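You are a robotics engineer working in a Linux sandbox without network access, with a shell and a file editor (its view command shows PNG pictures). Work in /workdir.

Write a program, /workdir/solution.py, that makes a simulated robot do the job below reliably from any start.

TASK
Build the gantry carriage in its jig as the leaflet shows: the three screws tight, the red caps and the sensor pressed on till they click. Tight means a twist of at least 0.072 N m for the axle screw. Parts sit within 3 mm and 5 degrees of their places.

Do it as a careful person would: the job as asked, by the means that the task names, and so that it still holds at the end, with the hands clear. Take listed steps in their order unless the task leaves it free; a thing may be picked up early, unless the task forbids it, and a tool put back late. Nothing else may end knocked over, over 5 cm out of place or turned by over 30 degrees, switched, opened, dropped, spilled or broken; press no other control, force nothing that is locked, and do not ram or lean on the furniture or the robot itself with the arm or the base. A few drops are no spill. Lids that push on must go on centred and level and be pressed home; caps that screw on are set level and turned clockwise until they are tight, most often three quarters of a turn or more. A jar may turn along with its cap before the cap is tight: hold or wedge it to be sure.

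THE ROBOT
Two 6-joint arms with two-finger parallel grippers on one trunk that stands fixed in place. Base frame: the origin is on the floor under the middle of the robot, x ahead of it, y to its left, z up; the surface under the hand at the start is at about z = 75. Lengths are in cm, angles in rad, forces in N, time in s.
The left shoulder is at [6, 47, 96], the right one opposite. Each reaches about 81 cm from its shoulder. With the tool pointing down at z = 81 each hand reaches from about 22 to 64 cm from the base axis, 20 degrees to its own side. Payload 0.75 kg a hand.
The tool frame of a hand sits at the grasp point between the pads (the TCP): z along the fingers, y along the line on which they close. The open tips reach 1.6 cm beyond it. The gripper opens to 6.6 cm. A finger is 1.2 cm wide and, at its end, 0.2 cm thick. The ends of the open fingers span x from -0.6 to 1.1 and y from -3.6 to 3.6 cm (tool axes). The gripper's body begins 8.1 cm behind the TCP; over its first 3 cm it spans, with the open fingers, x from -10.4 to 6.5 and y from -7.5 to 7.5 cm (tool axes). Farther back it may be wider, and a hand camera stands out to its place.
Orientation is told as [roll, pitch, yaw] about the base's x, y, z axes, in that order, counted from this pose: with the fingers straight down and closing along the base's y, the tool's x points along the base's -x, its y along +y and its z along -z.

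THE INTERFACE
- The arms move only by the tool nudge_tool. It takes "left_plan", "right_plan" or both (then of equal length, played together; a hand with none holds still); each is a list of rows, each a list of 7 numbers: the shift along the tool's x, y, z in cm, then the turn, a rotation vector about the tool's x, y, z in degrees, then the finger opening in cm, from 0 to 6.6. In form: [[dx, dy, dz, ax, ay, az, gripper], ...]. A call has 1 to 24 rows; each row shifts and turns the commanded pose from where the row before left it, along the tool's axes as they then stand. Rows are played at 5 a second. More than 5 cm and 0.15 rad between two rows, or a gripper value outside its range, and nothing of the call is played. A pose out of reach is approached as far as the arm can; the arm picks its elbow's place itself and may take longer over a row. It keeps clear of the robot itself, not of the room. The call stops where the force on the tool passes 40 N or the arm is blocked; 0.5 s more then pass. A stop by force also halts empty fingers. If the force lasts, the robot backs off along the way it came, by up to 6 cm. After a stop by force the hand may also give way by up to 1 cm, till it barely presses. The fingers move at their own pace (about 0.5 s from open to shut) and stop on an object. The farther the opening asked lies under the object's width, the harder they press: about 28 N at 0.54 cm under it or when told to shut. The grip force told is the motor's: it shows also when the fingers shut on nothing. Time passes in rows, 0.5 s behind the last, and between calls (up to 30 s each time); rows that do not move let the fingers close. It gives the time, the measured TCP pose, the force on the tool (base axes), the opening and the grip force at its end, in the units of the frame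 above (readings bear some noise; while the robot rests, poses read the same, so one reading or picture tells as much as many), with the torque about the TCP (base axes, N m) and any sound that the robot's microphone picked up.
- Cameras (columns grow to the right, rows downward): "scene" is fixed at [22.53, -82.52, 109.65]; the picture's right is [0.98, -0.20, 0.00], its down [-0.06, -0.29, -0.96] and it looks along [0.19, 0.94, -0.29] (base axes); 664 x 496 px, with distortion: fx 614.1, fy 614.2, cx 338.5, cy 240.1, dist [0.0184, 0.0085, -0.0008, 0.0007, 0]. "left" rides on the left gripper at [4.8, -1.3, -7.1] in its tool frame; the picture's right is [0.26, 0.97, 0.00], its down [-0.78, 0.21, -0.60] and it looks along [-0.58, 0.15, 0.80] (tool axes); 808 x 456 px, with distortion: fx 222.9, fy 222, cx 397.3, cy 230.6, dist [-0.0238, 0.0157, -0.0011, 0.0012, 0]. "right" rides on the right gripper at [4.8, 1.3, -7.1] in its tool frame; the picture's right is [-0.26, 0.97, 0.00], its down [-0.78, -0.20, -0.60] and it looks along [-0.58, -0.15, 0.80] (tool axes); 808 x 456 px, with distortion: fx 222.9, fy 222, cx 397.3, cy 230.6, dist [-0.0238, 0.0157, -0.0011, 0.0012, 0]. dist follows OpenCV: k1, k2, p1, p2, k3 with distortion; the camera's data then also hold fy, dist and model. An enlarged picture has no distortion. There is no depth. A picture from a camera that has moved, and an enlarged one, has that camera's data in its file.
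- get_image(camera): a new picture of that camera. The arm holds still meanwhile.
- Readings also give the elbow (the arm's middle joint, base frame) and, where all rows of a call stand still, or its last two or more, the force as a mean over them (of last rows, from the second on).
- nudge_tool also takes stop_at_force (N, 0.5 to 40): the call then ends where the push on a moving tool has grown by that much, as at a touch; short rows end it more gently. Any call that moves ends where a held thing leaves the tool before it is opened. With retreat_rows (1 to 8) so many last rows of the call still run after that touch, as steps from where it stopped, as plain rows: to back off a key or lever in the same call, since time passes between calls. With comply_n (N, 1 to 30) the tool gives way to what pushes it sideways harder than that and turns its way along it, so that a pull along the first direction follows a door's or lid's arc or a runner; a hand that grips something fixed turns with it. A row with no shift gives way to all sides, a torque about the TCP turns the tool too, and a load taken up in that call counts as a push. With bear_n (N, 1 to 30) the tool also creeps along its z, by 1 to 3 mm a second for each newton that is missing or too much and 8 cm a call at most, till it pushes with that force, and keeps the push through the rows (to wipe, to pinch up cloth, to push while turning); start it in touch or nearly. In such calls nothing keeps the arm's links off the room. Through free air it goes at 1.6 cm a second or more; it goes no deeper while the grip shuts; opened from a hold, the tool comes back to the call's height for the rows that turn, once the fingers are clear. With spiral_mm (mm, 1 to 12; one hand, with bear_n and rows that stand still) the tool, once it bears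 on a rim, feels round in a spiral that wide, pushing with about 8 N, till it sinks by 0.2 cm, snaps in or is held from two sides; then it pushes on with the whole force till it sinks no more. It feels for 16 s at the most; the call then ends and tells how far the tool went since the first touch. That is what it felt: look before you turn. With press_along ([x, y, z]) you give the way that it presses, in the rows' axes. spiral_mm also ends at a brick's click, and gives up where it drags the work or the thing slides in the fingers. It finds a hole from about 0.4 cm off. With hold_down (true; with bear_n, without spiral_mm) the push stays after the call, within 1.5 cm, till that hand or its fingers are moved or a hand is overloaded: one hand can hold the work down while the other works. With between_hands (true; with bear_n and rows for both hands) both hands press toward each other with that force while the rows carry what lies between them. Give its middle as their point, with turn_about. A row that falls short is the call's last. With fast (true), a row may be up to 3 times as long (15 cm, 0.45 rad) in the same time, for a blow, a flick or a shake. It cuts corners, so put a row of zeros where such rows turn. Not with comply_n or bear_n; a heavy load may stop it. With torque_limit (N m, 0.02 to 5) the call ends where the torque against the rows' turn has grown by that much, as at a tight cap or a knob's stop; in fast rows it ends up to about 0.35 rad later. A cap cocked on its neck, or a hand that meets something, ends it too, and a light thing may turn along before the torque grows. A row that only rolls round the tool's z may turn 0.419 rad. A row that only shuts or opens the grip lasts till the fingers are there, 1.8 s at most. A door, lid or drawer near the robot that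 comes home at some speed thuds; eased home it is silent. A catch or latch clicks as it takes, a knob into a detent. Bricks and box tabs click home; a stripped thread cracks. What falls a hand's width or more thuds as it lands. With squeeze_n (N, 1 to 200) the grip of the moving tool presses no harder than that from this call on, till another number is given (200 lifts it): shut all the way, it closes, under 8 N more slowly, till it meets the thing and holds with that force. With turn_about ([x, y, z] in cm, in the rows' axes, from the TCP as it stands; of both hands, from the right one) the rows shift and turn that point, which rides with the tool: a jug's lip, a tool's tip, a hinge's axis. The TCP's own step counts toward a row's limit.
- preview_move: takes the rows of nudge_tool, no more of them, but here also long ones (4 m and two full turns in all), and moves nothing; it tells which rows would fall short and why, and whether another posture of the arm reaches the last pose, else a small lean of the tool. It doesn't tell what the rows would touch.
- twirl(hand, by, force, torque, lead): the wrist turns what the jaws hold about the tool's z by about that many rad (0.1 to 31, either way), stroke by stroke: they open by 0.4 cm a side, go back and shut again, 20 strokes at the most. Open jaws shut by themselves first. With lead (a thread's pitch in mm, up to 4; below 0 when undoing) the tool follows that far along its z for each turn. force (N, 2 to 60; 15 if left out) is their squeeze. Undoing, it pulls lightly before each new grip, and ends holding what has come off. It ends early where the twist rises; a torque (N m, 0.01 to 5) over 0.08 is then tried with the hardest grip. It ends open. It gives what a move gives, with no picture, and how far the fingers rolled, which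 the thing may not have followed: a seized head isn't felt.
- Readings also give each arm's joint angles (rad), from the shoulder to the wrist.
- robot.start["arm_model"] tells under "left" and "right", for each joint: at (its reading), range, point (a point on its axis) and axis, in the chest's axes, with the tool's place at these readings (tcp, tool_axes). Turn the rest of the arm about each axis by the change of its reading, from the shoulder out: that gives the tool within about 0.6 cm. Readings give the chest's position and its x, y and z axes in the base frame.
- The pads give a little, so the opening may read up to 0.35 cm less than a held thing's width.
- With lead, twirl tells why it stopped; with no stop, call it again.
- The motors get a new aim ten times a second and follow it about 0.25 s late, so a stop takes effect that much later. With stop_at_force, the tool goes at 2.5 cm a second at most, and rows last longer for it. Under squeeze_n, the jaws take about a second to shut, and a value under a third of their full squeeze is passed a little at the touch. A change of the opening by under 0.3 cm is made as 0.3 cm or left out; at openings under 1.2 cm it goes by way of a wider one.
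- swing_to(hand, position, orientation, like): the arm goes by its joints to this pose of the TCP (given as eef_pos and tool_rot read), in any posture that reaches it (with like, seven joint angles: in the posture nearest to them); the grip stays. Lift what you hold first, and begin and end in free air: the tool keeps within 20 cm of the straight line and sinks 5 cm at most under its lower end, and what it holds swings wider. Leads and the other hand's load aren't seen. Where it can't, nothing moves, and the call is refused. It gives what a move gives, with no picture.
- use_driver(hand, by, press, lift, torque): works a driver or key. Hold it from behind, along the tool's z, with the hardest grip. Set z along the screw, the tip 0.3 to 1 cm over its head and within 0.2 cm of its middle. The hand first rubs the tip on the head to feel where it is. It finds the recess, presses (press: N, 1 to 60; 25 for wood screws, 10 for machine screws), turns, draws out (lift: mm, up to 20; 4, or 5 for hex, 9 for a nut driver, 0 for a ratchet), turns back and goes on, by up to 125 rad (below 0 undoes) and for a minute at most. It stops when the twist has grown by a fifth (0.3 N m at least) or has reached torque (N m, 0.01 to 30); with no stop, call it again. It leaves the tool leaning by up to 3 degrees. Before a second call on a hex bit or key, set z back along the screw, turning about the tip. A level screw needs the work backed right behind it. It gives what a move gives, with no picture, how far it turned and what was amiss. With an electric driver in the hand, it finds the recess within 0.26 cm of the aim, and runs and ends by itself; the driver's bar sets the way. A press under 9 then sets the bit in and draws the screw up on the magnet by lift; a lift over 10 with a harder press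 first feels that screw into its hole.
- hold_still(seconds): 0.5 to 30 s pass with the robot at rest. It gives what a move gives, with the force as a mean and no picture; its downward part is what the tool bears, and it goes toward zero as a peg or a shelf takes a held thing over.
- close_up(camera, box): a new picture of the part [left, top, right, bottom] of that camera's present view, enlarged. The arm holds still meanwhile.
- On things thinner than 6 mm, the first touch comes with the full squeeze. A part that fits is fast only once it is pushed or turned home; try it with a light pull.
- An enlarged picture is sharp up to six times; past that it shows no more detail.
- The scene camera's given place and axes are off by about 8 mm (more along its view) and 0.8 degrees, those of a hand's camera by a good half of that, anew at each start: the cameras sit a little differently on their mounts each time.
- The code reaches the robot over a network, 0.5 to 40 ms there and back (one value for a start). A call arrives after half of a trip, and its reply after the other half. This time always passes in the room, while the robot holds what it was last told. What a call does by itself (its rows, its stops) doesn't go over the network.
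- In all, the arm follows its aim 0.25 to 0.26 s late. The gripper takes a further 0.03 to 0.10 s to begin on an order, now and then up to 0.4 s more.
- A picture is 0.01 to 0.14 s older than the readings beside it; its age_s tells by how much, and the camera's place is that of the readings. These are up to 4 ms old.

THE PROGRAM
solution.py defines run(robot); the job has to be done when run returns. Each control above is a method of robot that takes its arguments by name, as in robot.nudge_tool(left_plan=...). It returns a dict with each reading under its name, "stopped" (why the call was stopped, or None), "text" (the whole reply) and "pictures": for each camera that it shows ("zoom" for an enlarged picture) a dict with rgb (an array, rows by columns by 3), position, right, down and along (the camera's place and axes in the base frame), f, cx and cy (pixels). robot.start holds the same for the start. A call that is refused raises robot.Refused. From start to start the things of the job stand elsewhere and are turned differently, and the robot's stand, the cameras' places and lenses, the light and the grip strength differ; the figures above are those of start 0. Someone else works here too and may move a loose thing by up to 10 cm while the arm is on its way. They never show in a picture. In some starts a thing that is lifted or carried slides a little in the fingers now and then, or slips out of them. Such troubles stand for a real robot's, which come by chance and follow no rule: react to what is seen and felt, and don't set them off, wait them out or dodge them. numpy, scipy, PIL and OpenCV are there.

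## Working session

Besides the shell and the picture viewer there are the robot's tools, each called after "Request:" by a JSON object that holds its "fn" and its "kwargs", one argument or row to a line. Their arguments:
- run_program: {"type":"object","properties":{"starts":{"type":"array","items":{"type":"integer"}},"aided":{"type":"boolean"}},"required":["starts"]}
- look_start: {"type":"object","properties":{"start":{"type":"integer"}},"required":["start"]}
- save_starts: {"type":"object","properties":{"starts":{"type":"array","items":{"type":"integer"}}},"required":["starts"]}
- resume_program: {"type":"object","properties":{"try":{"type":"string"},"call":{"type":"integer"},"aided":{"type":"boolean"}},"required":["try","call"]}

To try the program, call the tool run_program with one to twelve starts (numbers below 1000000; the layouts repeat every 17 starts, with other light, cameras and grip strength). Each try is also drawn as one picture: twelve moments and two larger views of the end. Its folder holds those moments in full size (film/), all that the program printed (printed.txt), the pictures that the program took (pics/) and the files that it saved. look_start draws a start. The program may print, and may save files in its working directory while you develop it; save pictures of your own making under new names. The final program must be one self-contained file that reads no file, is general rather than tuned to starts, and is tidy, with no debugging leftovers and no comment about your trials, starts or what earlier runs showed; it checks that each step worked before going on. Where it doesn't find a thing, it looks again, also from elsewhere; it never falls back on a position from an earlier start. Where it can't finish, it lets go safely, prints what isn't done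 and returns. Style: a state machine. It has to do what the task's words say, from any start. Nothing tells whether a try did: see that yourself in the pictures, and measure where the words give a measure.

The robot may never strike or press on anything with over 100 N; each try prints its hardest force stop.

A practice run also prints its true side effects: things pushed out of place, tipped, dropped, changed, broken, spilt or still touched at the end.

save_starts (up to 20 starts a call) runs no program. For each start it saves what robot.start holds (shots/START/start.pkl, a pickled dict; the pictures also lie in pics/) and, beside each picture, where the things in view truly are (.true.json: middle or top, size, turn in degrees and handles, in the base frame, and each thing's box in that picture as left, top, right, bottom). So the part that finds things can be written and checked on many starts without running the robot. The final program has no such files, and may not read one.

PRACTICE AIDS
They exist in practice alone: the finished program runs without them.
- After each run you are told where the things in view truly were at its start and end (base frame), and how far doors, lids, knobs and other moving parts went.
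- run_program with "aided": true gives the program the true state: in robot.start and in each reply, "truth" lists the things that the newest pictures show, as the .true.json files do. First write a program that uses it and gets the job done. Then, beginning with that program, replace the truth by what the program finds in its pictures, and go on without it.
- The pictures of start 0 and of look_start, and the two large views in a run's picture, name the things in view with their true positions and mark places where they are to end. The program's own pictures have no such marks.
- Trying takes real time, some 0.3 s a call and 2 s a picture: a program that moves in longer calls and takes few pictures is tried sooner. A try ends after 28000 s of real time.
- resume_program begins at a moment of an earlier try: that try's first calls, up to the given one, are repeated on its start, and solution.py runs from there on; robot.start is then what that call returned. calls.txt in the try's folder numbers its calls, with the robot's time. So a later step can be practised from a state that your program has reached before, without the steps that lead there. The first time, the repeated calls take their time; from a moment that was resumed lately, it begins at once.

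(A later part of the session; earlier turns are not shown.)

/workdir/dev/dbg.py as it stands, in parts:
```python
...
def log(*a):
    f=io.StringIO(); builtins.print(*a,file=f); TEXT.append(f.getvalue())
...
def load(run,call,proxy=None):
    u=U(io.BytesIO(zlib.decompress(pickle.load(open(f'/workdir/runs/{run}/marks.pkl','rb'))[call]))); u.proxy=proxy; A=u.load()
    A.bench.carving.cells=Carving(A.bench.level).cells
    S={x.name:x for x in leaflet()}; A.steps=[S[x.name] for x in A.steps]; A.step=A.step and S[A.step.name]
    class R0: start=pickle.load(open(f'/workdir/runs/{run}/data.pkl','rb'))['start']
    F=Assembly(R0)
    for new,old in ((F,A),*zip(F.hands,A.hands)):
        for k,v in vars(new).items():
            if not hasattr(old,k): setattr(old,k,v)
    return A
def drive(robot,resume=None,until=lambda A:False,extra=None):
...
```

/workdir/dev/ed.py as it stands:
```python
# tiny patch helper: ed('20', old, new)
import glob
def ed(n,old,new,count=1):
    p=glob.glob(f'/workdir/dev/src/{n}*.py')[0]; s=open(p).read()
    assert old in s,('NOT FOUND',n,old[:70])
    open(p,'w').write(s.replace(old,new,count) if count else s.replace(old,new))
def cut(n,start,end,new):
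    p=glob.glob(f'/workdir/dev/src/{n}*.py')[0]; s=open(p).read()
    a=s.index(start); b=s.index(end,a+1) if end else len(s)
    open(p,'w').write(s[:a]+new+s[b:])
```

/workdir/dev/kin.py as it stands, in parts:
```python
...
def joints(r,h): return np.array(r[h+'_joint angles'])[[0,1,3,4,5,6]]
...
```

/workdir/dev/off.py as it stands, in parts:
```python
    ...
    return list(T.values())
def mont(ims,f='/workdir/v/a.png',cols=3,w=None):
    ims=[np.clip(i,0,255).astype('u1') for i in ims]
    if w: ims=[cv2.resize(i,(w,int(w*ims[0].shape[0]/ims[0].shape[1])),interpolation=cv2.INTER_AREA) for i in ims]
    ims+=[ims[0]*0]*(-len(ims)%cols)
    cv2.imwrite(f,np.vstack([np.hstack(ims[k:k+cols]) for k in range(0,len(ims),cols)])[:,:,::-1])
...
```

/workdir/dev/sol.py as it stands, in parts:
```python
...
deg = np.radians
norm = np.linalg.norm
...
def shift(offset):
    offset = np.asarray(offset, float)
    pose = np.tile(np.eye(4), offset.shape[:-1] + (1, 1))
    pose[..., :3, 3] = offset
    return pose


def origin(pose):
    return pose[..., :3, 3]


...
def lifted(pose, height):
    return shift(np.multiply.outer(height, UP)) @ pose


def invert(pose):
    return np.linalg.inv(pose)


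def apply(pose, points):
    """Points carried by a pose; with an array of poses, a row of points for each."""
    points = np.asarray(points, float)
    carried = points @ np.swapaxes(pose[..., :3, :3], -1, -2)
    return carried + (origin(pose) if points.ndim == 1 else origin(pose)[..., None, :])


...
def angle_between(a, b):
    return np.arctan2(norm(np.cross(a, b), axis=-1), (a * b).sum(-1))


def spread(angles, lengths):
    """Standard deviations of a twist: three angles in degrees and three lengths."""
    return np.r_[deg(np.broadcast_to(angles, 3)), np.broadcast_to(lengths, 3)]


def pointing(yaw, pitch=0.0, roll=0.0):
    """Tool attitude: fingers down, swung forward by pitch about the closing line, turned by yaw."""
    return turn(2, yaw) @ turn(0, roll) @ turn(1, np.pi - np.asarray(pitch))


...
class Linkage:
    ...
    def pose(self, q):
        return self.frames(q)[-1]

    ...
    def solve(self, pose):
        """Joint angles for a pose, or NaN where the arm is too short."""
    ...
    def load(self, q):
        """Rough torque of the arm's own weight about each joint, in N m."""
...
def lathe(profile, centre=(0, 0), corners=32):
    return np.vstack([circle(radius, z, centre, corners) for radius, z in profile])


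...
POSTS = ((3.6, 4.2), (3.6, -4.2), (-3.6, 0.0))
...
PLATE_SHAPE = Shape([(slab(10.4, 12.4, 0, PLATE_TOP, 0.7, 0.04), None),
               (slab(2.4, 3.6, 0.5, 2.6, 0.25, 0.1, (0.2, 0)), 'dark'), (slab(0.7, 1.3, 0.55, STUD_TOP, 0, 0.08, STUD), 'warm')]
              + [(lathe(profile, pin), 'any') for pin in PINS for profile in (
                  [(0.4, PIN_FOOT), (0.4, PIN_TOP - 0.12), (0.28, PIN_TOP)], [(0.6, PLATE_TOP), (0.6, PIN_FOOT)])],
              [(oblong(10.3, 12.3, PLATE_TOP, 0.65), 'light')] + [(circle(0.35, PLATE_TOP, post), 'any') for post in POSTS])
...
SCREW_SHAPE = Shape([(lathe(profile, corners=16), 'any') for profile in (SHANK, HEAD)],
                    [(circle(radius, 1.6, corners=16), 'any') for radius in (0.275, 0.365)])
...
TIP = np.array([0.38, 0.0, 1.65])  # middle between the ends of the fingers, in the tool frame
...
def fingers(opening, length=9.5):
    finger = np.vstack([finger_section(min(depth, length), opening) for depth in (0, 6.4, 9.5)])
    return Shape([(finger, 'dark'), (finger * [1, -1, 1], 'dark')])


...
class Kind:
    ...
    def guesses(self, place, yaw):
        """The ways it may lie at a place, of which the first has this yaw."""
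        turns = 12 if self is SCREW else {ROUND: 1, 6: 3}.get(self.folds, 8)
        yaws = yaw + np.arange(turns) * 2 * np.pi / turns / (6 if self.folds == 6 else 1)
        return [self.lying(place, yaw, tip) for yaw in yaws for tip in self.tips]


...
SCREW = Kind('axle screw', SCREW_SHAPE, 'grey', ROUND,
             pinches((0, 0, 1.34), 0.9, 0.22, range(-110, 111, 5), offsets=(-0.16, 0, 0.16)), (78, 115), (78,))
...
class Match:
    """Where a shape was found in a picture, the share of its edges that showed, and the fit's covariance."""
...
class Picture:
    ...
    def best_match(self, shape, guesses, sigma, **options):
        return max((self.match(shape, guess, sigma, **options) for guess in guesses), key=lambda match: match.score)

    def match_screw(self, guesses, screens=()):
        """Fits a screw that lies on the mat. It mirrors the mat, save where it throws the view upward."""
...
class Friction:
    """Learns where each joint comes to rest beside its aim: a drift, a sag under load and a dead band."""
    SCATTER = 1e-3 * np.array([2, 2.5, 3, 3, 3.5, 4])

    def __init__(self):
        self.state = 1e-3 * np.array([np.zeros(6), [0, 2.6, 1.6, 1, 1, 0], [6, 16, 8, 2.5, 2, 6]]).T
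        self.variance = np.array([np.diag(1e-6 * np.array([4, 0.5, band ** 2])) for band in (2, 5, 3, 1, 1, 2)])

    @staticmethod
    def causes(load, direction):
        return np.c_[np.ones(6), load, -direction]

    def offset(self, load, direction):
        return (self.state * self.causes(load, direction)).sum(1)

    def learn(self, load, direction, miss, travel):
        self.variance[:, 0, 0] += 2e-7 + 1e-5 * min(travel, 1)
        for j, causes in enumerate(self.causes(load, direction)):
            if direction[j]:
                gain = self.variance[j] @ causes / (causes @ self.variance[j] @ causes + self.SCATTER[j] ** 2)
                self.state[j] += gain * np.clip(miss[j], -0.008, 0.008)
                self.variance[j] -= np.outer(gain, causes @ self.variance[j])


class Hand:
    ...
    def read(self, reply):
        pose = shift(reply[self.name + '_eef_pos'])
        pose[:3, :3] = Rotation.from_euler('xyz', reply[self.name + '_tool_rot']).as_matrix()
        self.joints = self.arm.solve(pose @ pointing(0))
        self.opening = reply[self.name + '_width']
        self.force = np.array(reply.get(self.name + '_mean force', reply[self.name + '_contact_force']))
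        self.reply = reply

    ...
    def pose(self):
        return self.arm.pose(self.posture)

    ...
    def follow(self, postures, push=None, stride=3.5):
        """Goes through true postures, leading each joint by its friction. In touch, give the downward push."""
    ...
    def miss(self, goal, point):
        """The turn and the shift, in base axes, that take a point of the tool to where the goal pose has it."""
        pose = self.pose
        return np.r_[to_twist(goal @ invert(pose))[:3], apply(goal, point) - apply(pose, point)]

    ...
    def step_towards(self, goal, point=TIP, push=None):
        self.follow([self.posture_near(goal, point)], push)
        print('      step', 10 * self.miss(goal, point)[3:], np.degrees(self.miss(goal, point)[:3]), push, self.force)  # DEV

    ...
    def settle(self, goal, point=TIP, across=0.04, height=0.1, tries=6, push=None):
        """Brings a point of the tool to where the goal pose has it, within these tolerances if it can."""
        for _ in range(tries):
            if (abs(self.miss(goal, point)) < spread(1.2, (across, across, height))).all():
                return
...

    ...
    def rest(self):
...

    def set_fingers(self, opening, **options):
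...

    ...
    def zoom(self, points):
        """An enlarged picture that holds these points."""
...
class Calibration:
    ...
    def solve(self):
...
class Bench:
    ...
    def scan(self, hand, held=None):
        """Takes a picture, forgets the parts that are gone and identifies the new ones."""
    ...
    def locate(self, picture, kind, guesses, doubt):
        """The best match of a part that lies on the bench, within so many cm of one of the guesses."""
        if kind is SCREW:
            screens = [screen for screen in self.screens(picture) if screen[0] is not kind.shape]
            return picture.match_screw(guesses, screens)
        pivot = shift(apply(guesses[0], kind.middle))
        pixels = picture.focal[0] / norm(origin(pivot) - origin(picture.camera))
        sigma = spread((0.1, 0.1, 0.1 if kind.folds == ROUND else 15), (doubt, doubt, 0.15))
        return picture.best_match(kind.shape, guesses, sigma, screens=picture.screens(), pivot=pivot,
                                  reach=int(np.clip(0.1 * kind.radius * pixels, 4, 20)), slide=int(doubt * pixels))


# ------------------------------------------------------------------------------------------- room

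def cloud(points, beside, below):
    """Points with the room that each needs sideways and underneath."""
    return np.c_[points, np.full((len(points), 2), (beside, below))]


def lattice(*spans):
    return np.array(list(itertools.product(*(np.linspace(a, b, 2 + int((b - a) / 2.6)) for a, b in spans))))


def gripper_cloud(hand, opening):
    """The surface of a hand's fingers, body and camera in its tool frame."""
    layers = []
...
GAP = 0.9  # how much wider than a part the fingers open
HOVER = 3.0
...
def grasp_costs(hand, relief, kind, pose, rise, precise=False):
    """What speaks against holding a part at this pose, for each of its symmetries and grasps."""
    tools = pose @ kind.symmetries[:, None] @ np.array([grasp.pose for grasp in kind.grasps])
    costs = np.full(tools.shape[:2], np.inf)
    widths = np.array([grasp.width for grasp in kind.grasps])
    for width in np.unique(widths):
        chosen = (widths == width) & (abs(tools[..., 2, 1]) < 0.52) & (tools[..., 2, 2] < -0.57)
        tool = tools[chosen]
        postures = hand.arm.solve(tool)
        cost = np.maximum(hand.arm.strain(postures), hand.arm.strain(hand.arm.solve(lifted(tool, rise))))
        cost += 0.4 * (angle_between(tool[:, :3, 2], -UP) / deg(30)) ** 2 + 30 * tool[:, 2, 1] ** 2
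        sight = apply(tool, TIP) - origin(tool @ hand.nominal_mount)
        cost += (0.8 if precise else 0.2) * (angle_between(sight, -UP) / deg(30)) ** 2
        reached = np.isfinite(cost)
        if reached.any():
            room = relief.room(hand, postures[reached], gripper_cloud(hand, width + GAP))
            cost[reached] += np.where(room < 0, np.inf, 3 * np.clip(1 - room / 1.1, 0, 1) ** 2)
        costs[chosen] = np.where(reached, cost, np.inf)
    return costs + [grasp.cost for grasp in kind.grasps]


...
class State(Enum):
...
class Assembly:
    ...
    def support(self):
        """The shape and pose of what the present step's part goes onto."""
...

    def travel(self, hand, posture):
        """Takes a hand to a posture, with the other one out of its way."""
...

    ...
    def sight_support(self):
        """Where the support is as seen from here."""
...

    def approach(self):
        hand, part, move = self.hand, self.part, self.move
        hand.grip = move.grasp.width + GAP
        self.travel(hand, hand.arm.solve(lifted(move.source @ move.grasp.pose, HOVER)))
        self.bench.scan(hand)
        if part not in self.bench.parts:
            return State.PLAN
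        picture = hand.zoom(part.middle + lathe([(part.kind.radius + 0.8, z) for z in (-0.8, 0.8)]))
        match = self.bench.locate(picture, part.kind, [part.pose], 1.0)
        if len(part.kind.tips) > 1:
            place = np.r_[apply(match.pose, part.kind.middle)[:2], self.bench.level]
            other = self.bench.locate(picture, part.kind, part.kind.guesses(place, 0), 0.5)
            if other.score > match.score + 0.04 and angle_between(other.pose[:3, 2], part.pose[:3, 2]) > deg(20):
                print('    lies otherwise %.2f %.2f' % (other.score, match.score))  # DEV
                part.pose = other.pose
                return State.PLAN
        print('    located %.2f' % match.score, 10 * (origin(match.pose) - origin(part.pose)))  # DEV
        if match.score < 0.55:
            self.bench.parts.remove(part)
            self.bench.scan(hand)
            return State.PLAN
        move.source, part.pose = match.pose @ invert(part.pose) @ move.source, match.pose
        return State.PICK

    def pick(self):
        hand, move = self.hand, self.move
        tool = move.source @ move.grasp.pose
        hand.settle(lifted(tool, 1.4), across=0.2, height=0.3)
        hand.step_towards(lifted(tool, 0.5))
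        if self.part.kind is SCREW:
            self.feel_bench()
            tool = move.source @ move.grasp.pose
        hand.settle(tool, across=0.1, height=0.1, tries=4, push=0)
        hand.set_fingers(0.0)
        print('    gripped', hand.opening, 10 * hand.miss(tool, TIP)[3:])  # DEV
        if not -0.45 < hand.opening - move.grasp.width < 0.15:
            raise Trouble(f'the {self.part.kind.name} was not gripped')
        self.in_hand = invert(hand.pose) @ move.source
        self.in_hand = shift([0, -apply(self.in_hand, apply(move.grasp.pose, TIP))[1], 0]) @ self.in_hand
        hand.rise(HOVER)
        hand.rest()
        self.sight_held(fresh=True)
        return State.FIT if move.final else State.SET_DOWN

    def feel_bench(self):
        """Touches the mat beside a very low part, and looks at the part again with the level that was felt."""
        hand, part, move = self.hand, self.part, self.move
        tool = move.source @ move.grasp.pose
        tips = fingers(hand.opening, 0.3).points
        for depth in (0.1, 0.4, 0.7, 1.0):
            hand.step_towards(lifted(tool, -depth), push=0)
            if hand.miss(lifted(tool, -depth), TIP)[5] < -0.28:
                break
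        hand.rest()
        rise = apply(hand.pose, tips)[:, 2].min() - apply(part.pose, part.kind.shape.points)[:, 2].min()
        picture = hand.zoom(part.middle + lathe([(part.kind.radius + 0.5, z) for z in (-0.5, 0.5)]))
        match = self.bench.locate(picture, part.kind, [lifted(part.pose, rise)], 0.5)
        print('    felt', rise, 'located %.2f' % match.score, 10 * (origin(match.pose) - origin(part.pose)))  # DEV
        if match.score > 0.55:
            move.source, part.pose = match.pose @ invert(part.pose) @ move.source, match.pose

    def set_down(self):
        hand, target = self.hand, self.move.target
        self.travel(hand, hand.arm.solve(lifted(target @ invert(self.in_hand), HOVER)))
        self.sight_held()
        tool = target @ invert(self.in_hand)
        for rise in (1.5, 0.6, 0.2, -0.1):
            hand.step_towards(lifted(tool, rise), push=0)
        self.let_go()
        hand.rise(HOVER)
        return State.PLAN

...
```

```bash
cd /workdir; dev/lg 027_start1 | grep -A22 "lower hexagon"; for s in 1 2 3; do echo == $s; dev/lg 027_start$s | grep -E "^parts|attempts|SEARCH|move|TROUB" | awk '/attempts/{printf " a%s/%.1f\n",$2,$5;next} /move/{printf "%s %s %s|",$2,$3,$4;next} {print}' | tr '\n' ' '; echo; done
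```

```text
PLAN call 176 t 189.5 lower hexagon spacer on the front post
 move left True 5.2 [25.85 7.43 74.57] [35.47 -4.23 76.35] tilts [25, 25]
 located 0.77 [-0.03 2.54 2.08] #67
 gripped 1.62 [ 0.95 1.36 -0.72]
 held 0.85 [0.98 0.57 0.33] [-0.69 0.97 -0.35] #68
FIT call 189 t 206.8 
 held 0.85 [-0.03 0.01 0.13] [0.41 0.39 0.15] #69
 unmoved 0.89
 support 0.96 [ 0.58 0.28 -0.16] [0.37 0.1 0.06] #70
 wobble [ 0.39 0.49 -1.37] [ 0.32 -0.07 0.25] [-4.8 6.6 3.6]
 wobble [ -0.08 7.98 -18.3 ] [1.58 0.33 0.36] [-7. 7.3 15.5]
 wobble [ -0.23 8.18 -12.73] [ 1.28 0.84 -0.5 ] [-2.6 1.2 11.6]
 wobble [ -0.35 7.89 -12.76] [1.29 0.45 0.2 ] [-3.6 1.4 8.5]
 attempts 1 stays above 10.76260225352712
 support 0.98 [ 0.34 -0.02 -0.18] [ 0. 0.2 -0.06] #71
 inspected 0.22 [ 0.09 -0.91 1.76] [0.12 0.04 1.91] #72
PLAN call 204 t 228.2 guide wheel on the rear left post
 move left True 0.7 [46.62 34.03 75.09] [42.64 0.03 77.35] tilts [20, 20]
 located 0.71 [ 0.84 -0.66 0.18] #74
 gripped 3.74 [-0.04 0.07 0.4 ]
 held 0.74 [0.09 0.17 0.29] [ 0.18 0. -0.13] #75
FIT call 216 t 241.3 
 held 0.87 [-0.08 0.04 0.08] [-0.16 -0.17 -0.06] #76
== 1
parts [4, 1, 3, 1, 6, 2, 2, 1] #49 left True 1.7|0.90  |0.72  | a2/0.2 right True 2.0|0.97  | a1/0.8 left True 5.2|0.89  | a1/10.8 left True 0.7|0.83  | a1/0.5 left True 1.5|0.94  | a1/0.8 left True 0.7|0.84  | a1/-4.8 left True 1.6|0.92  | a1/1.1 left True 5.2|0.87  | a1/0.6 SEARCH call 336 t 393.2  left True 1.8|0.74  | a1/-2.5 left True 0.8|0.81  |0.82  |0.75  |0.79  |0.71  |0.84  |0.83  |0.85  |0.86  |0.84  |0.84  |0.85  |0.62  | a12/2.0 
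== 2
parts [5, 2, 2, 1, 5, 2, 2, 1] #45 left True 1.3|0.94  | a1/0.9 right True 1.6|0.52  | a1/-0.2 left True 1.4|1.00  | a1/1.5 left True 0.6|0.74  | a1/0.3 left True 0.9|0.83  |0.81  | a2/1.2 SEARCH call 259 t 285.1  left True 0.8|0.79  | a1/1.2 left True 1.3|0.92  | a1/1.1 SEARCH call 371 t 399.6  SEARCH call 422 t 451.4  SEARCH call 474 t 500.4  
== 3
parts [4, 2, 2, 1, 3, 2, 1, 1] #45 left True 1.5|0.85  |0.89  | a2/-0.1 left True 2.0|0.96  | a1/0.8 left True 1.6|0.92  | a1/0.7 left True 0.7|0.72  | a1/0.1 left True 1.5|0.92  | a1/0.4 SEARCH call 251 t 266.3  SEARCH call 301 t 317.3  SEARCH call 353 t 367.0  
```

```bash
cd /workdir/dev; cat > t21.py <<'EOF'
from off import *
import matplotlib; matplotlib.use('Agg'); import matplotlib.pyplot as plt
fig,ax=plt.subplots(2,3,figsize=(18,9)); col=iter('rgbcmk')
for run in sys.argv[1:]:
  F=pickle.load(open(f'/workdir/runs/{run}/fr.pkl','rb'))
  for hn in ('left','right'):
    f=[x for x in F if x['hand']==hn and x['push'] is None]; c=next(col)
    for j in range(6):
        a=ax.flat[j]
        for x in f:
            d=np.sign(x['want'][j]-x['prev'][j]); moved=abs(x['after'][j]-x['before'][j])>3e-4
            if abs(x['want'][j]-x['prev'][j])>2e-4: a.plot(x['load'][j] if j in(1,2,3,4) else abs(x['load'][1]),1e3*(x['after'][j]-x['aim'][j]),('^' if d>0 else 'v') if moved else 'x',color=c,ms=4,mfc='none' if d>0 else c)
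plt.tight_layout(); plt.savefig('/workdir/v/a.png',dpi=90)
EOF
python3 t21.py 027_start1 027_start2 027_start3
```

```text
Traceback (most recent call last):
  File "/workdir/dev/t21.py", line 2, in <module>
    import matplotlib; matplotlib.use('Agg'); import matplotlib.pyplot as plt
    ^^^^^^^^^^^^^^^^^
ModuleNotFoundError: No module named 'matplotlib'
```

```bash
cd /workdir/dev; cat > t21.py <<'EOF'
from off import *
np.set_printoptions(precision=1)
for run in sys.argv[1:]:
  F=pickle.load(open(f'/workdir/runs/{run}/fr.pkl','rb'))
  for hn in ('left',):
    f=[x for x in F if x['hand']==hn and x['push'] is None]
    for j in range(6):
        rows=[(1,x['load'][j],-np.sign(x['want'][j]-x['prev'][j]),1e3*(x['after'][j]-x['aim'][j]),abs(x['want'][j]-x['prev'][j]),abs(x['after'][j]-x['before'][j]),x['load'][1]) for x in f if abs(x['want'][j]-x['prev'][j])>2e-4]
        r=np.array(rows); out=''
        for name,A in (('A',r[:,:3]),('B',np.c_[r[:,:3],r[:,2]*abs(r[:,1] if j else r[:,6])])):
            m=r[:,5]>3e-4
            c=np.linalg.lstsq(A[m],r[m,3],rcond=None)[0]; e=r[:,3]-A@c; out+=f' {name} {c} rms {e[m].std():.1f}'
        small=r[:,4]<0.02
        print(run[-6:],j,len(r),'load %.1f..%.1f'%(r[:,1].min(),r[:,1].max()),out,'| stuck %d'%(~m).sum(),'lag small %.1f big %.1f'%((e*r[:,2])[m&small].mean(),(e*r[:,2])[m&~small].mean()))
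EOF
python3 t21.py 027_start1 027_start2 027_start3; cd ..; python3 dev/off.py 027_start1 "69:73" 4 470 0.9; sed -n '/FIT call 189/,/INSPECT/p' runs/027_start1/log.txt | grep -E "step|way"
```

```text
start1 0 49 load 0.0..0.0  A [2.1 0.  3.5] rms 2.8 B [ 2.1 -0.   2.9  0.1] rms 2.8 | stuck 0 lag small 1.1 big -0.7
start1 1 61 load 2.4..9.9  A [ 0.5  1.9 10. ] rms 5.1 B [ 0.1  2.4 -0.3  1.7] rms 4.1 | stuck 1 lag small -3.0 big 0.7
start1 2 59 load 1.5..4.2  A [ 4.   4.3 10.3] rms 7.2 B [ 58.3  -9.5  68.6 -14.9] rms 6.7 | stuck 0 lag small -0.6 big 0.5
start1 3 91 load -0.2..0.2  A [-0.7  1.   2.6] rms 3.5 B [-0.7  1.   2.6 -0.1] rms 3.5 | stuck 0 lag small -0.3 big 1.0
start1 4 91 load -0.3..0.4  A [-7.9  6.2  3.3] rms 6.1 B [-7.9  6.5  3.9 -3.4] rms 6.1 | stuck 1 lag small -0.5 big 0.5
start1 5 90 load -0.0..0.0  A [-0.9  0.   4.3] rms 4.9 B [-0.9  0.   4.3  0. ] rms 4.9 | stuck 4 lag small -0.8 big 1.5
start2 0 52 load 0.0..0.0  A [0.6 0.  5. ] rms 4.7 B [ 0.5 -0.   5.8 -0.1] rms 4.7 | stuck 0 lag small 2.0 big -0.5
start2 1 58 load 2.4..9.7  A [ 3.1  2.1 10.6] rms 5.6 B [ 4.   2.4 -0.4  2. ] rms 4.3 | stuck 0 lag small -1.0 big 0.2
start2 2 57 load 2.9..4.2  A [-3.   2.5  9.8] rms 6.8 B [-2.2  2.3  2.5  1.9] rms 6.8 | stuck 0 lag small 0.8 big -0.3
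start2 3 71 load -0.2..0.2  A [-0.8 17.4  1.7] rms 3.3 B [-0.9 12.4  1.2 11.8] rms 3.3 | stuck 3 lag small 0.0 big -0.2
start2 4 74 load -0.2..0.4  A [0.8 7.4 3.1] rms 6.0 B [ 0.9  9.4  3.8 -5.8] rms 5.9 | stuck 0 lag small -0.6 big 0.3
start2 5 75 load -0.0..0.0  A [2.7 0.  6.1] rms 5.9 B [ 2.7  0.   6.1 -0. ] rms 5.9 | stuck 3 lag small -1.4 big 1.9
start3 0 39 load 0.0..0.0  A [0.8 0.  4.4] rms 3.7 B [ 0.8 -0.   6.4 -0.3] rms 3.6 | stuck 0 lag small 1.7 big -0.4
start3 1 48 load 2.4..9.8  A [ 3.5  1.8 10.5] rms 3.8 B [1.6 2.5 4.1 1.3] rms 3.3 | stuck 0 lag small -1.3 big 0.5
start3 2 40 load 2.4..4.2  A [-5.3  3.5  9. ] rms 5.7 B [-29.6   9.6 -21.2   7.7] rms 5.6 | stuck 0 lag small -2.6 big 0.5
start3 3 57 load -0.3..0.2  A [ 0.4 18.2  1.8] rms 3.0 B [ 0.4 17.2  1.5  3.2] rms 3.0 | stuck 2 lag small -0.1 big 0.5
start3 4 57 load -0.2..0.4  A [-0.5  6.6  2.9] rms 5.1 B [ -1.4  21.3   6.4 -27.1] rms 4.5 | stuck 1 lag small -1.0 big 0.6
start3 5 58 load -0.0..0.0  A [-0.7  0.   5.8] rms 5.4 B [-0.7  0.   5.8  0. ] rms 5.4 | stuck 0 lag small -1.7 big 2.7
      way [[26.0, 8.0, 80.0], [35.0, -3.0, 83.0], [35.0, -3.0, 83.0]] 3.5
      step [ 0.66  0.18 -1.46] [ 0.19 -0.3   0.01] None [-3.2  4.5  2.7]
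      step [0.32 0.31 0.22] [ 0.43 -0.06  0.01] None [ 3.  -4.7 -0.1]
```

View /workdir/v/a.png

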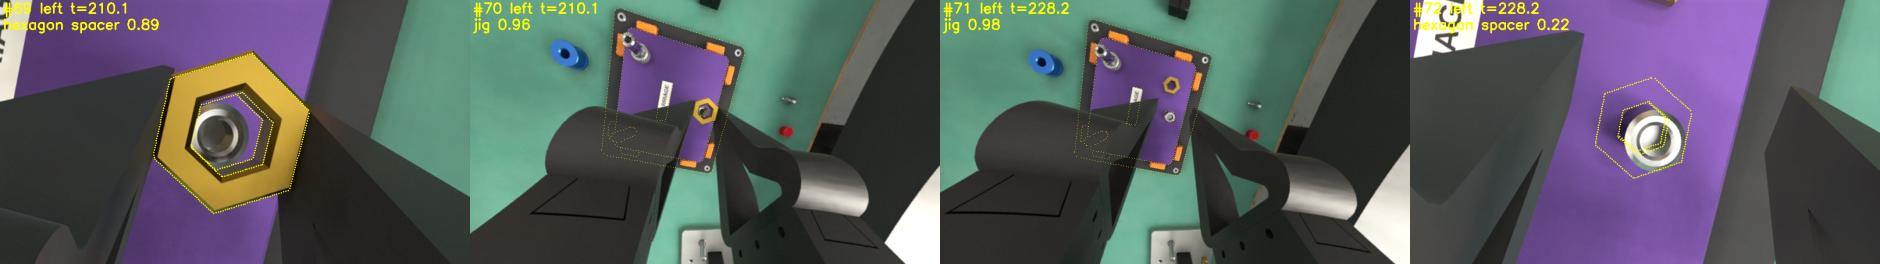

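```bash
cd /workdir/dev; cat > /tmp/p.py <<'EOF'
import sys; sys.path.insert(0,'/workdir/dev')
from ed import *
cut('40','    """Learns where each joint','    def offset','''    """Learns where each joint comes to rest beside its aim: a drift, a sag and a dead band that grows with load."""
    SCATTER = 1e-3 * np.array([2.5, 3, 4.5, 3, 4, 4])

    def __init__(self):
        self.state = 1e-3 * np.array([np.zeros(6), [0, 2.4, 2.5, 5, 6, 0], [4.5, 1, 3.5, 2, 3, 5],
                                      [0, 1.7, 1.7, 0, 0, 0]]).T
        self.variance = np.tile(1e-6 * np.diag([6, 0.4, 3, 0.15]), (6, 1, 1))

    @staticmethod
    def causes(load, direction):
        return np.c_[np.ones(6), load, -direction, -direction * abs(load)]

''')
ed('70','''        sight = apply(tool, TIP)''','''        cost += np.clip(norm((origin(tool) - hand.arm.shoulder)[:, :2], axis=1) / 15 - 3.3, 0, None) ** 2
        sight = apply(tool, TIP)''')
cut('60','''        if kind is SCREW:
            screens''','''        pixels = picture.focal''','''        if kind is SCREW:
            return self.locate_screw(picture, guesses)
        pivot = shift(apply(guesses[0], kind.middle))
''')
ed('60','''slide=int(doubt * pixels))
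''','''slide=int(doubt * pixels))

    def locate_screw(self, picture, guesses):
        """Finds a screw by its shading. From close by, its edges then tell how far away it is."""
        screens = [screen for screen in self.screens(picture) if screen[0] is not SCREW_SHAPE]
        match = picture.match_screw(guesses, screens)
        sight = apply(match.pose, SCREW.middle) - origin(picture.camera)
        if norm(sight) < 18:
            exact = picture.best_match(SCREW_SHAPE, shift(np.outer((0, -0.03, 0.03), sight)) @ match.pose,
                                       spread((0.1, 0.1, 5), (0.4, 0.4, 0.25)), screens=picture.screens(0.08),
                                       pivot=shift(apply(match.pose, SCREW.middle)), reach=8)
            print('    edges %.2f' % exact.score, 10 * (origin(exact.pose) - origin(match.pose)))  # DEV
            if exact.score > 0.6:
                return Match(exact.pose, max(match.score, exact.score))
        return match
''')
cut('90','''    def approach(self):''','''        hand.set_fingers(0.0)''','''    def sight_part(self):
        """Looks closely at the part to be picked; tells whether it lies as the move assumes."""
        part, kind = self.part, self.part.kind
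        picture = self.hand.zoom(part.middle + lathe([(kind.radius + 0.8, z) for z in (-0.8, 0.8)]))
        match = self.bench.locate(picture, kind, [part.pose], 1.0)
        print('    located %.2f' % match.score, 10 * (origin(match.pose) - origin(part.pose)))  # DEV
        if len(kind.tips) > 1 and match.score < 0.9:
            place = np.r_[apply(match.pose, kind.middle)[:2], self.bench.level]
            other = self.bench.locate(picture, kind, kind.guesses(place, 0), 0.5)
            if other.score > match.score + 0.04 and angle_between(other.pose[:3, 2], part.pose[:3, 2]) > deg(20):
                print('    lies otherwise %.2f %.2f' % (other.score, match.score))  # DEV
                part.pose = other.pose
                return False
        if match.score < 0.55:
            self.bench.parts.remove(part)
            self.bench.scan(self.hand)
            return False
        self.move.source, part.pose = match.pose @ invert(part.pose) @ self.move.source, match.pose
        return True

    def approach(self):
        hand, move = self.hand, self.move
        hand.grip = move.grasp.width + GAP
        self.travel(hand, hand.arm.solve(lifted(move.source @ move.grasp.pose, HOVER)))
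        self.bench.scan(hand)
        return State.PICK if self.part in self.bench.parts and self.sight_part() else State.PLAN

    def pick(self):
        hand, move = self.hand, self.move
        hand.settle(lifted(move.source @ move.grasp.pose, 1.3), across=0.2, height=0.3)
        if self.part.kind is SCREW:
            hand.rest()
            if not self.sight_part():
                return State.PLAN
        tool = move.source @ move.grasp.pose
        hand.step_towards(lifted(tool, 0.5))
        if self.part.kind is SCREW:
            # It lies so low that the fingertips have to graze the mat.
            spare = apply(tool, fingers(0, 0.3).points)[:, 2].min() - apply(move.source, SCREW_SHAPE.points)[:, 2].min()
            hand.settle(lifted(tool, 0.3 - spare), across=0.12, height=0.25, tries=3)
            tool = lifted(tool, -spare)
            hand.step_towards(lifted(tool, -0.15), push=0)
        hand.settle(tool, across=0.15 if self.part.kind is SCREW else 0.1, height=0.1, tries=4, push=0)
''')
cut('90','    def feel_bench','    def set_down','')
EOF
python3 /tmp/p.py; sed -i "s/    F=Assembly(R0)/    F=Assembly(R0)\n    for h in A.hands:\n        if h.friction.state.shape!=Friction().state.shape: h.friction=Friction()/" dbg.py; cd ..; dev/rs 026_start0 522 'len(A.steps)==7'
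```

```text
(no output)
```

Request:
{"fn": "resume_program", "kwargs": {
  "try": "026_start0",
  "call": 522
}}

```text
start 0: the program ran to its end; ended at 607 s after 34 calls; force stops 0; side effects: none; picture: runs/028_start0/film.png
truly, at the start (base frame, cm): round spacer middle [55.0, -5.9, 75.5], turned -25.0 degrees; round spacer middle [23.6, 1.4, 75.5], turned 62.0 degrees; hexagon spacer middle [45.6, 23.1, 75.5], turned 127.0 degrees; round spacer middle [52.0, 10.8, 75.5], turned 9.0 degrees; round spacer middle [37.6, 21.7, 75.5], turned -128.0 degrees; hexagon spacer middle [37.7, 13.6, 75.5], turned -111.0 degrees; guide wheel middle [56.5, -0.2, 75.5], turned 72.0 degrees; guide wheel middle [54.5, 32.7, 75.5], turned 161.0 degrees; guide wheel middle [34.5, 42.1, 75.5], turned 52.0 degrees; tool plate middle [28.4, 22.1, 76.6], turned -91.0 degrees; belt idler middle [32.5, -26.4, 75.7], turned -123.0 degrees; belt idler middle [36.9, -11.9, 75.7], turned 161.0 degrees; axle screw middle [49.8, -12.3, 75.3], turned -17.0 degrees; axle screw middle [31.9, -10.8, 75.3], turned 104.0 degrees; axle screw middle [27.5, -23.8, 75.3], turned -41.0 degrees; idler cap middle [46.5, 17.0, 75.5], turned 5.0 degrees
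truly, at the end (base frame, cm): round spacer middle [43.2, -3.5, 79.0], turned -27.0 degrees; round spacer middle [43.2, -3.5, 76.9], turned -84.0 degrees; hexagon spacer middle [35.9, 0.8, 76.9], turned 30.0 degrees; guide wheel middle [35.9, 0.7, 77.9], turned -7.0 degrees; guide wheel middle [43.2, -3.5, 77.9], turned -114.0 degrees; guide wheel middle [43.2, 4.9, 77.9], turned 129.0 degrees; tool plate middle [39.6, 0.7, 81.0], turned -90.0 degrees; belt idler middle [32.5, -26.4, 75.7], turned -123.0 degrees; belt idler middle [36.9, -11.9, 75.7], turned 161.0 degrees; axle screw middle [49.8, -12.3, 75.3], turned -17.0 degrees; axle screw middle [43.1, 5.0, 80.3], turned 74.0 degrees; axle screw middle [27.5, -23.8, 75.3], turned -41.0 degrees; idler cap middle [46.5, 17.0, 75.5], turned 5.0 degrees; idler cap middle [35.0, -35.3, 75.5], turned 151.0 degrees; home sensor middle [26.7, 7.2, 75.8], turned -54.0 degrees; axle plate middle [39.5, 0.8, 77.7], turned -90.0 degrees
truly, parts that move: electric cross screwdriver shaft turns from 0 (shut) to 360 (open) degrees: -0 at the start, -0 to -0 on the way, -0 at the end; way bar (green end pushed in: it drives in; red: o slides from -5 (shut) to 5 (open) mm: 5 at the start, 5 to 5 on the way, 5 at the end
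left 7 NEXT_STEP calls 556 cpu 3 | inspected 0.49 [-0.99  0.12 -2.83] [-0.04 -0.08 -0.49]
```

```bash
cd /workdir; dev/lg 028_start0 . xx | head -70
```

```text
 edges 0.65 [ 0.87 -0.86 -0.89] #1
 located 0.95 [ 1.78 0.45 -0.89]
 step [-0.07 -1.59 4.45] [-0.56 -0.29 0.15] None [-3.6 11.7 2.9]
 step [-0.83 0.34 2.36] [ 0.1 -0.16 -0.08] None [ 0.4 -1.8 -4.3]
 edges 0.59 [-0.14 0.61 0.26] #2
 located 0.91 [-0.02 -0.78 0. ]
 step [ 1.59 1.15 -0.93] [ 0.11 -0.12 0.03] None [-3.1 6.2 3.2]
 step [-0.36 -0.35 1.14] [-0.3 0. -0.32] None [-4.4 12.2 4.2]
 step [-1.38 2.07 -3.92] [ 0.63 0.34 -0.31] 0 [ 3.1 -7.8 -1.8]
 step [-0.83 0.22 -1.12] [ 0.04 0.2 -0.44] 0 [ 0.9 -3.4 -3.3]
 step [-0.97 0.48 -0.67] [ 0.29 0.35 -0.34] 0 [ 3.3 -8.9 -1.3]
 gripped 0.79 [-1.06 0.26 -0.65]
 held 0.91 [ 0.06 -0.39 -1. ] [ 3.19 -1.16 -1.35] #3
FIT call 542 t 586.9 
 held 0.94 [ 0.17 -0.08 -0.16] [ 0.34 0.38 -0. ] #4
 unmoved 0.91
 support 0.92 [ 1.12 -1.85 2.92] [ 0.07 -0.17 -0.06] #5
 step [ 0.4 -1.47 0.11] [ 0.14 0.32 -0.02] None [-9.2 6.3 2.3]
 step [-0.08 0.43 0.51] [ 0.04 0.37 -0.36] None [ 2.6 -1.6 -1.9]
 wobble [0.56 0.4 1.16] [-0.03 0.51 -0.1 ] [-6.1 4.4 3. ]
 wobble [ 0.54 0.4 -1.44] [-0.18 0.24 -0.65] [-3.7 3.5 4.5]
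 attempts 1 stays above -0.5583016028877807
 support 0.94 [ 1.66 -2.18 2.86] [ 0.03 -0.17 0.04] #6
 inspected 0.49 [-0.99 0.12 -2.83] [-0.04 -0.08 -0.49] #7
```

```bash
cd /workdir; cat > solution.py <<'EOF'
import sys; sys.path.insert(0,'/workdir/dev')
from dbg import *
def extra(A):
    h=A.hand; part=A.part; R=h.robot
    seat=A.support[1]@shift([*POSTS[0],0]); part.pose=seat
    best=None
    for yaw in range(0,360,15):
        T=shift(apply(seat,[0,0,1.2]))@pointing(deg(yaw))@shift([-0.15,0,-1.65]); q=h.arm.solve(T)
        if best is None or abs(q[5])<abs(best[1][5]): best=T,q
    T=best[0]; log('q',best[1]); h.grip=1.8
    A.travel(h,h.arm.solve(lifted(T,2)))
    sup=A.sight_support(); T=sup@invert(A.support[1])@T
    p=h.zoom(apply(sup,lathe([(1.3,0),(1.3,2)],POSTS[0])))
    m=p.best_match(SCREW_SHAPE,lifted(sup@shift([*POSTS[0],0]),np.array([0,-.2,.2])),spread(4,(.05,.05,.3)),screens=p.screens()+[(PLATE_SHAPE,sup,0)],reach=8); log('screw',m.score,origin(invert(sup)@m.pose),m.pose[:3,2])
    h.settle(lifted(T,0.7),across=0.08); h.settle(T,across=0.08,push=0)
    h.set_fingers(0.0); log('width',h.opening); h.zoom(apply(sup,lathe([(1.3,0),(1.3,2)],POSTS[0])))
    for k in range(4):
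        r=R.twirl(hand=h.name,by=12.6,force=15,torque=0.1,lead=0.8); log(r['text'] if k==0 else [l for l in r['text'].splitlines() if not l.startswith(('left_','right_','chest'))]); h.read(r); log(origin(invert(T)@h.pose),h.joints,h.opening)
        p=h.zoom(apply(sup,lathe([(1.3,0),(1.3,2)],POSTS[0])))
def run(robot): drive(robot,('028_start0',max(pickle.load(open('/workdir/runs/028_start0/marks.pkl','rb')))),until=lambda A:len(A.steps)==7,extra=extra)
EOF
python3 -c "
import pickle;print(list(pickle.load(open('/workdir/runs/028_start0/marks.pkl','rb'))))"
```

```text
[522, 529, 542, 553]
```

Request:
{"fn": "resume_program", "kwargs": {
  "try": "028_start0",
  "call": 553
}}

```text
start 0: the program ran to its end; ended at 748 s after 24 calls; force stops 0; side effects: gc screw2 is still touched; picture: runs/029_start0/film.png
truly, at the start (base frame, cm): round spacer middle [55.0, -5.9, 75.5], turned -25.0 degrees; round spacer middle [23.6, 1.4, 75.5], turned 62.0 degrees; hexagon spacer middle [45.6, 23.1, 75.5], turned 127.0 degrees; round spacer middle [52.0, 10.8, 75.5], turned 9.0 degrees; round spacer middle [37.6, 21.7, 75.5], turned -128.0 degrees; hexagon spacer middle [37.7, 13.6, 75.5], turned -111.0 degrees; guide wheel middle [56.5, -0.2, 75.5], turned 72.0 degrees; guide wheel middle [54.5, 32.7, 75.5], turned 161.0 degrees; guide wheel middle [34.5, 42.1, 75.5], turned 52.0 degrees; tool plate middle [28.4, 22.1, 76.6], turned -91.0 degrees; belt idler middle [32.5, -26.4, 75.7], turned -123.0 degrees; belt idler middle [36.9, -11.9, 75.7], turned 161.0 degrees; axle screw middle [49.8, -12.3, 75.3], turned -17.0 degrees; axle screw middle [31.9, -10.8, 75.3], turned 104.0 degrees; axle screw middle [27.5, -23.8, 75.3], turned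 -41.0 degrees; idler cap middle [46.5, 17.0, 75.5], turned 5.0 degrees
truly, at the end (base frame, cm): round spacer middle [43.1, -3.4, 79.0], turned -28.0 degrees; round spacer middle [43.1, -3.4, 76.9], turned -85.0 degrees; hexagon spacer middle [35.9, 0.8, 76.9], turned 30.0 degrees; guide wheel middle [35.9, 0.8, 77.9], turned -7.0 degrees; guide wheel middle [43.1, -3.4, 77.9], turned -114.0 degrees; guide wheel middle [43.1, 5.0, 77.9], turned 129.0 degrees; tool plate middle [39.5, 0.8, 81.0], turned -90.0 degrees; belt idler middle [32.5, -26.4, 75.7], turned -123.0 degrees; belt idler middle [36.9, -11.9, 75.7], turned 161.0 degrees; axle screw middle [49.8, -12.3, 75.3], turned -17.0 degrees; axle screw middle [43.1, 5.0, 80.2], turned -94.0 degrees; axle screw middle [27.5, -23.8, 75.3], turned -41.0 degrees; idler cap middle [46.5, 17.0, 75.5], turned 5.0 degrees; idler cap middle [35.0, -35.3, 75.5], turned 151.0 degrees; home sensor middle [26.7, 7.2, 75.8], turned -54.0 degrees; axle plate middle [39.5, 0.8, 77.7], turned -90.0 degrees
truly, parts that move: electric cross screwdriver shaft turns from 0 (shut) to 360 (open) degrees: -0 at the start, -0 to -0 on the way, -0 at the end; way bar (green end pushed in: it drives in; red: o slides from -5 (shut) to 5 (open) mm: 5 at the start, 5 to 5 on the way, 5 at the end
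left 7 NEXT_STEP calls 577 cpu 2 | pic #8
```

```bash
cd /workdir; dev/lg 029_start0 . xx | cut -c1-400 | head -70; grep -v "^ " runs/029_start0/log.txt | awk 'length>150' | cut -c1-600
```

```text
 support 0.90 [ 1.42 -1.88 3.02] [-0.01 -0.16 -0.07] #0
 inspected 0.70 [ -2.17 -0.26 -11.43] [ 0.47 -0.93 0.4 ] #1
EXTRA call 556
q [ 0.85 0.9 0.93 -0. 1.31 0.06]
 support 0.87 [ 0.52 -0.77 2.34] [ 0.01 -0.07 -0.1 ] #2
screw 0.8298969072164949 [ 3.57 4.2 -0.07] [-0. 0.02 1. ] #3
 step [ 0.1 2.97 -2.95] [0.19 0.06 0.12] None [-1.9 1. 1.9]
 step [ 0.91 -0.18 2.26] [-0.43 0.08 -0.29] None [ 7.5 -7.9 -0.3]
 step [-0.63 -0.16 -2.62] [-0.67 0.31 -0.27] None [-3.4 4.8 -1.6]
 step [1.54 0.01 1.15] [-0.42 -0. -0.23] None [ 3. -3.8 -0.7]
 step [ 1.66 1.28 -0.16] [-0.13 -0.18 0.29] None [ 0.6 -0.6 -1.7]
 step [ 0.28 0.53 -0.44] [-0.34 0.17 0. ] None [ 2.7 -2.4 -1.7]
 step [ 0.3 -0.51 0.17] [-0.15 0.38 -0.14] 0 [ 5.4 -7.1 0. ]
width 0.74
 !! 570 the arm has no room for the strokes [] #4
time_s: 662.1
left_eef_pos: [43.27, 5.07, 82.29]
left_tool_rot: [-0.03, 0.01, 2.541]
left_contact_force: [1.7, -0.9, 2.0]
left_ft_torque: [0.06, -0.02, 0.04]
left_width: 0.74
left_grip_force: 20.4
left_joint angles: [0.855, 0.892, 0.0, 0.946, -0.031, 1.3, -2.878]
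left_elbow: [23.81, 26.51, 110.21]
right_eef_pos: [29.64, -45.82, 102.97]
right_tool_rot: [-0.065, 0.002, 0.056]
right_contact_force: [-0.4, -0.3, -0.7]
right_ft_torque: [0.01, -0.01, 0.03]
right_width: 1.79
right_grip_force: 0.1
right_joint angles: [0.103, -0.396, 0.0, 2.07, -0.065, 1.475, 0.054]
right_elbow: [-0.08, -47.6, 126.0]
chest position: [0.01, 0.01, 96.01]
chest axes: [[1.0, 0.0, 0.0], [0.0, 1.0, 0.0], [0.0, 0.0, 1.0]]
fingers rolled: 2.827
strokes: 5
stopped: the arm has no room for the strokes
[ 0.06 -0.01 0.05] [ 0.86 0.89 0.95 -0.03 1.3 -2.88] 0.74
 !! 572 the arm has no room for the strokes [] #5
['time_s: 700.9', 'fingers rolled: 0.035', 'strokes: 3', 'stopped: the arm has no room for the strokes']
[0.35 0.01 0.58] [ 0.86 0.89 0.97 -0.05 1.28 -3.06] 0.82
 !! 574 the arm has no room for the strokes [] #6
['time_s: 724.7', 'fingers rolled: 0.052', 'strokes: 3', 'stopped: the arm has no room for the strokes']
[0.53 0.01 0.52] [ 0.87 0.88 0.98 -0.07 1.28 -3.06] 0.82
 !! 576 the arm has no room for the strokes [] #7
['time_s: 748.3', 'fingers rolled: 0.052', 'strokes: 3', 'stopped: the arm has no room for the strokes']
[ 0.48 -0.07 0.61] [ 0.87 0.88 0.99 -0.08 1.27 -3.01] 0.82
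```

```bash
cd /workdir; python3 dev/off.py 029_start0 "3,4,5,6" 4 470 0.9
```

```text
(no output)
```

View /workdir/v/a.png

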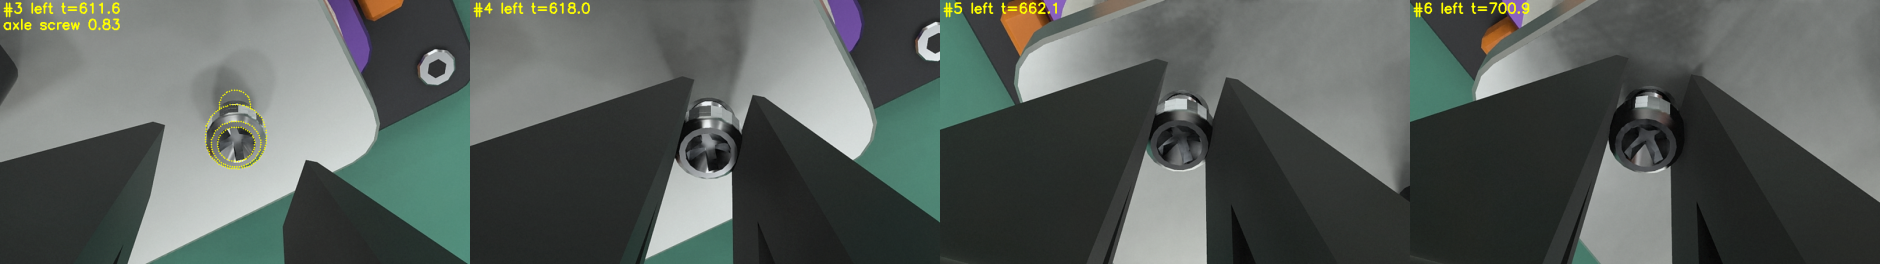

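```bash
cd /workdir; python3 - <<'EOF'
s=open('solution.py').read()
a=s.index("    h.settle(lifted(T,0.7)"); b=s.index("def run(")
s=s[:a]+'''    def height():
        p=h.zoom(apply(sup,lathe([(1.3,0),(1.3,2)],POSTS[0]))); 
        m=p.best_match(SCREW_SHAPE,lifted(sup@shift([*POSTS[0],0]),np.array([0,-.2,-.4,-.6])),spread(.1,(.05,.05,.3)),screens=p.screens()+[(PLATE_SHAPE,sup,0)],reach=8)
        log('screw %.2f'%m.score,origin(invert(sup)@m.pose),apply(invert(p.tool)@m.pose,[0,0,1.3])); return origin(invert(sup)@m.pose)[2]
    z=0; sg=h.arm.sign
    for k in range(12):
        T=shift(apply(sup,[*POSTS[0],max(z+1.1,0.6)]))@pointing(0); q=h.arm.solve(T); q[5]=-sg*2.5; T=h.arm.pose(q)@shift([-0.1,0,-1.65]); h.grip=1.8
        if k==0: h.follow([h.arm.solve(lifted(T,1.5))]); h.settle(lifted(T,0.7),across=0.1)
        else:
            rows=[[0,0,0,0,0,-np.degrees(0.4),1.8]]*12; h.read(R.nudge_tool(left_plan=rows)); h.aim=h.aim+[0,0,0,0,0,-sg*4.8]
        h.settle(T,across=0.12,push=0,tries=3); z=height()
        h.set_fingers(0.0); w=h.opening
        r=R.nudge_tool(left_plan=[[0,0,0,0,0,np.degrees(0.4),0]]*12,torque_limit=0.1); h.read(r); h.aim=h.aim+[0,0,0,0,0,sg*4.8]
        log(k,w,h.opening,r['left_grip_force'],r['left_ft_torque'],h.force,h.joints[5],10*h.miss(T,np.array([0,0,1.65]))[3:],r['stopped'],r['time_s'])
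        if r['stopped']: log(r['text'][-300:]); break
        h.set_fingers(1.8)
'''+s[b:]
open('solution.py','w').write(s)
EOF
```

```text
(no output)
```

Request:
{"fn": "resume_program", "kwargs": {
  "try": "028_start0",
  "call": 553
}}

```text
start 0: the program ran to its end; ended at 732 s after 90 calls; force stops 0; side effects: none; picture: runs/030_start0/film.png
truly, at the start (base frame, cm): round spacer middle [55.0, -5.9, 75.5], turned -25.0 degrees; round spacer middle [23.6, 1.4, 75.5], turned 62.0 degrees; hexagon spacer middle [45.6, 23.1, 75.5], turned 127.0 degrees; round spacer middle [52.0, 10.8, 75.5], turned 9.0 degrees; round spacer middle [37.6, 21.7, 75.5], turned -128.0 degrees; hexagon spacer middle [37.7, 13.6, 75.5], turned -111.0 degrees; guide wheel middle [56.5, -0.2, 75.5], turned 72.0 degrees; guide wheel middle [54.5, 32.7, 75.5], turned 161.0 degrees; guide wheel middle [34.5, 42.1, 75.5], turned 52.0 degrees; tool plate middle [28.4, 22.1, 76.6], turned -91.0 degrees; belt idler middle [32.5, -26.4, 75.7], turned -123.0 degrees; belt idler middle [36.9, -11.9, 75.7], turned 161.0 degrees; axle screw middle [49.8, -12.3, 75.3], turned -17.0 degrees; axle screw middle [31.9, -10.8, 75.3], turned 104.0 degrees; axle screw middle [27.5, -23.8, 75.3], turned -41.0 degrees; idler cap middle [46.5, 17.0, 75.5], turned 5.0 degrees
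truly, at the end (base frame, cm): round spacer middle [43.2, -3.4, 79.0], turned -27.0 degrees; round spacer middle [43.1, -3.4, 76.9], turned -84.0 degrees; hexagon spacer middle [35.9, 0.8, 76.9], turned 30.0 degrees; guide wheel middle [35.9, 0.8, 77.9], turned -7.0 degrees; guide wheel middle [43.1, -3.4, 77.9], turned -114.0 degrees; guide wheel middle [43.1, 5.0, 77.9], turned 128.0 degrees; tool plate middle [39.6, 0.8, 81.0], turned -90.0 degrees; belt idler middle [32.5, -26.4, 75.7], turned -123.0 degrees; belt idler middle [36.9, -11.9, 75.7], turned 161.0 degrees; axle screw middle [49.8, -12.3, 75.3], turned -17.0 degrees; axle screw middle [43.0, 2.6, 80.5], turned -144.0 degrees; axle screw middle [27.5, -23.8, 75.3], turned -41.0 degrees; idler cap middle [46.5, 17.0, 75.5], turned 5.0 degrees; idler cap middle [35.0, -35.3, 75.5], turned 151.0 degrees; home sensor middle [26.7, 7.2, 75.8], turned -54.0 degrees; axle plate middle [39.5, 0.8, 77.7], turned -90.0 degrees
truly, parts that move: way bar (green end pushed in: it drives in; red: o slides from -5 (shut) to 5 (open) mm: 5 at the start, 5 to 5 on the way, 5 at the end
left 7 NEXT_STEP calls 643 cpu 3 | 11 0.0 0.0 22.3 [-0.08, -0.03, 0.07] [ 0.7 -1.1 -0.5] -2.2514126897495594 [ 0.02 -1.16  0.04] None 730.8
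```

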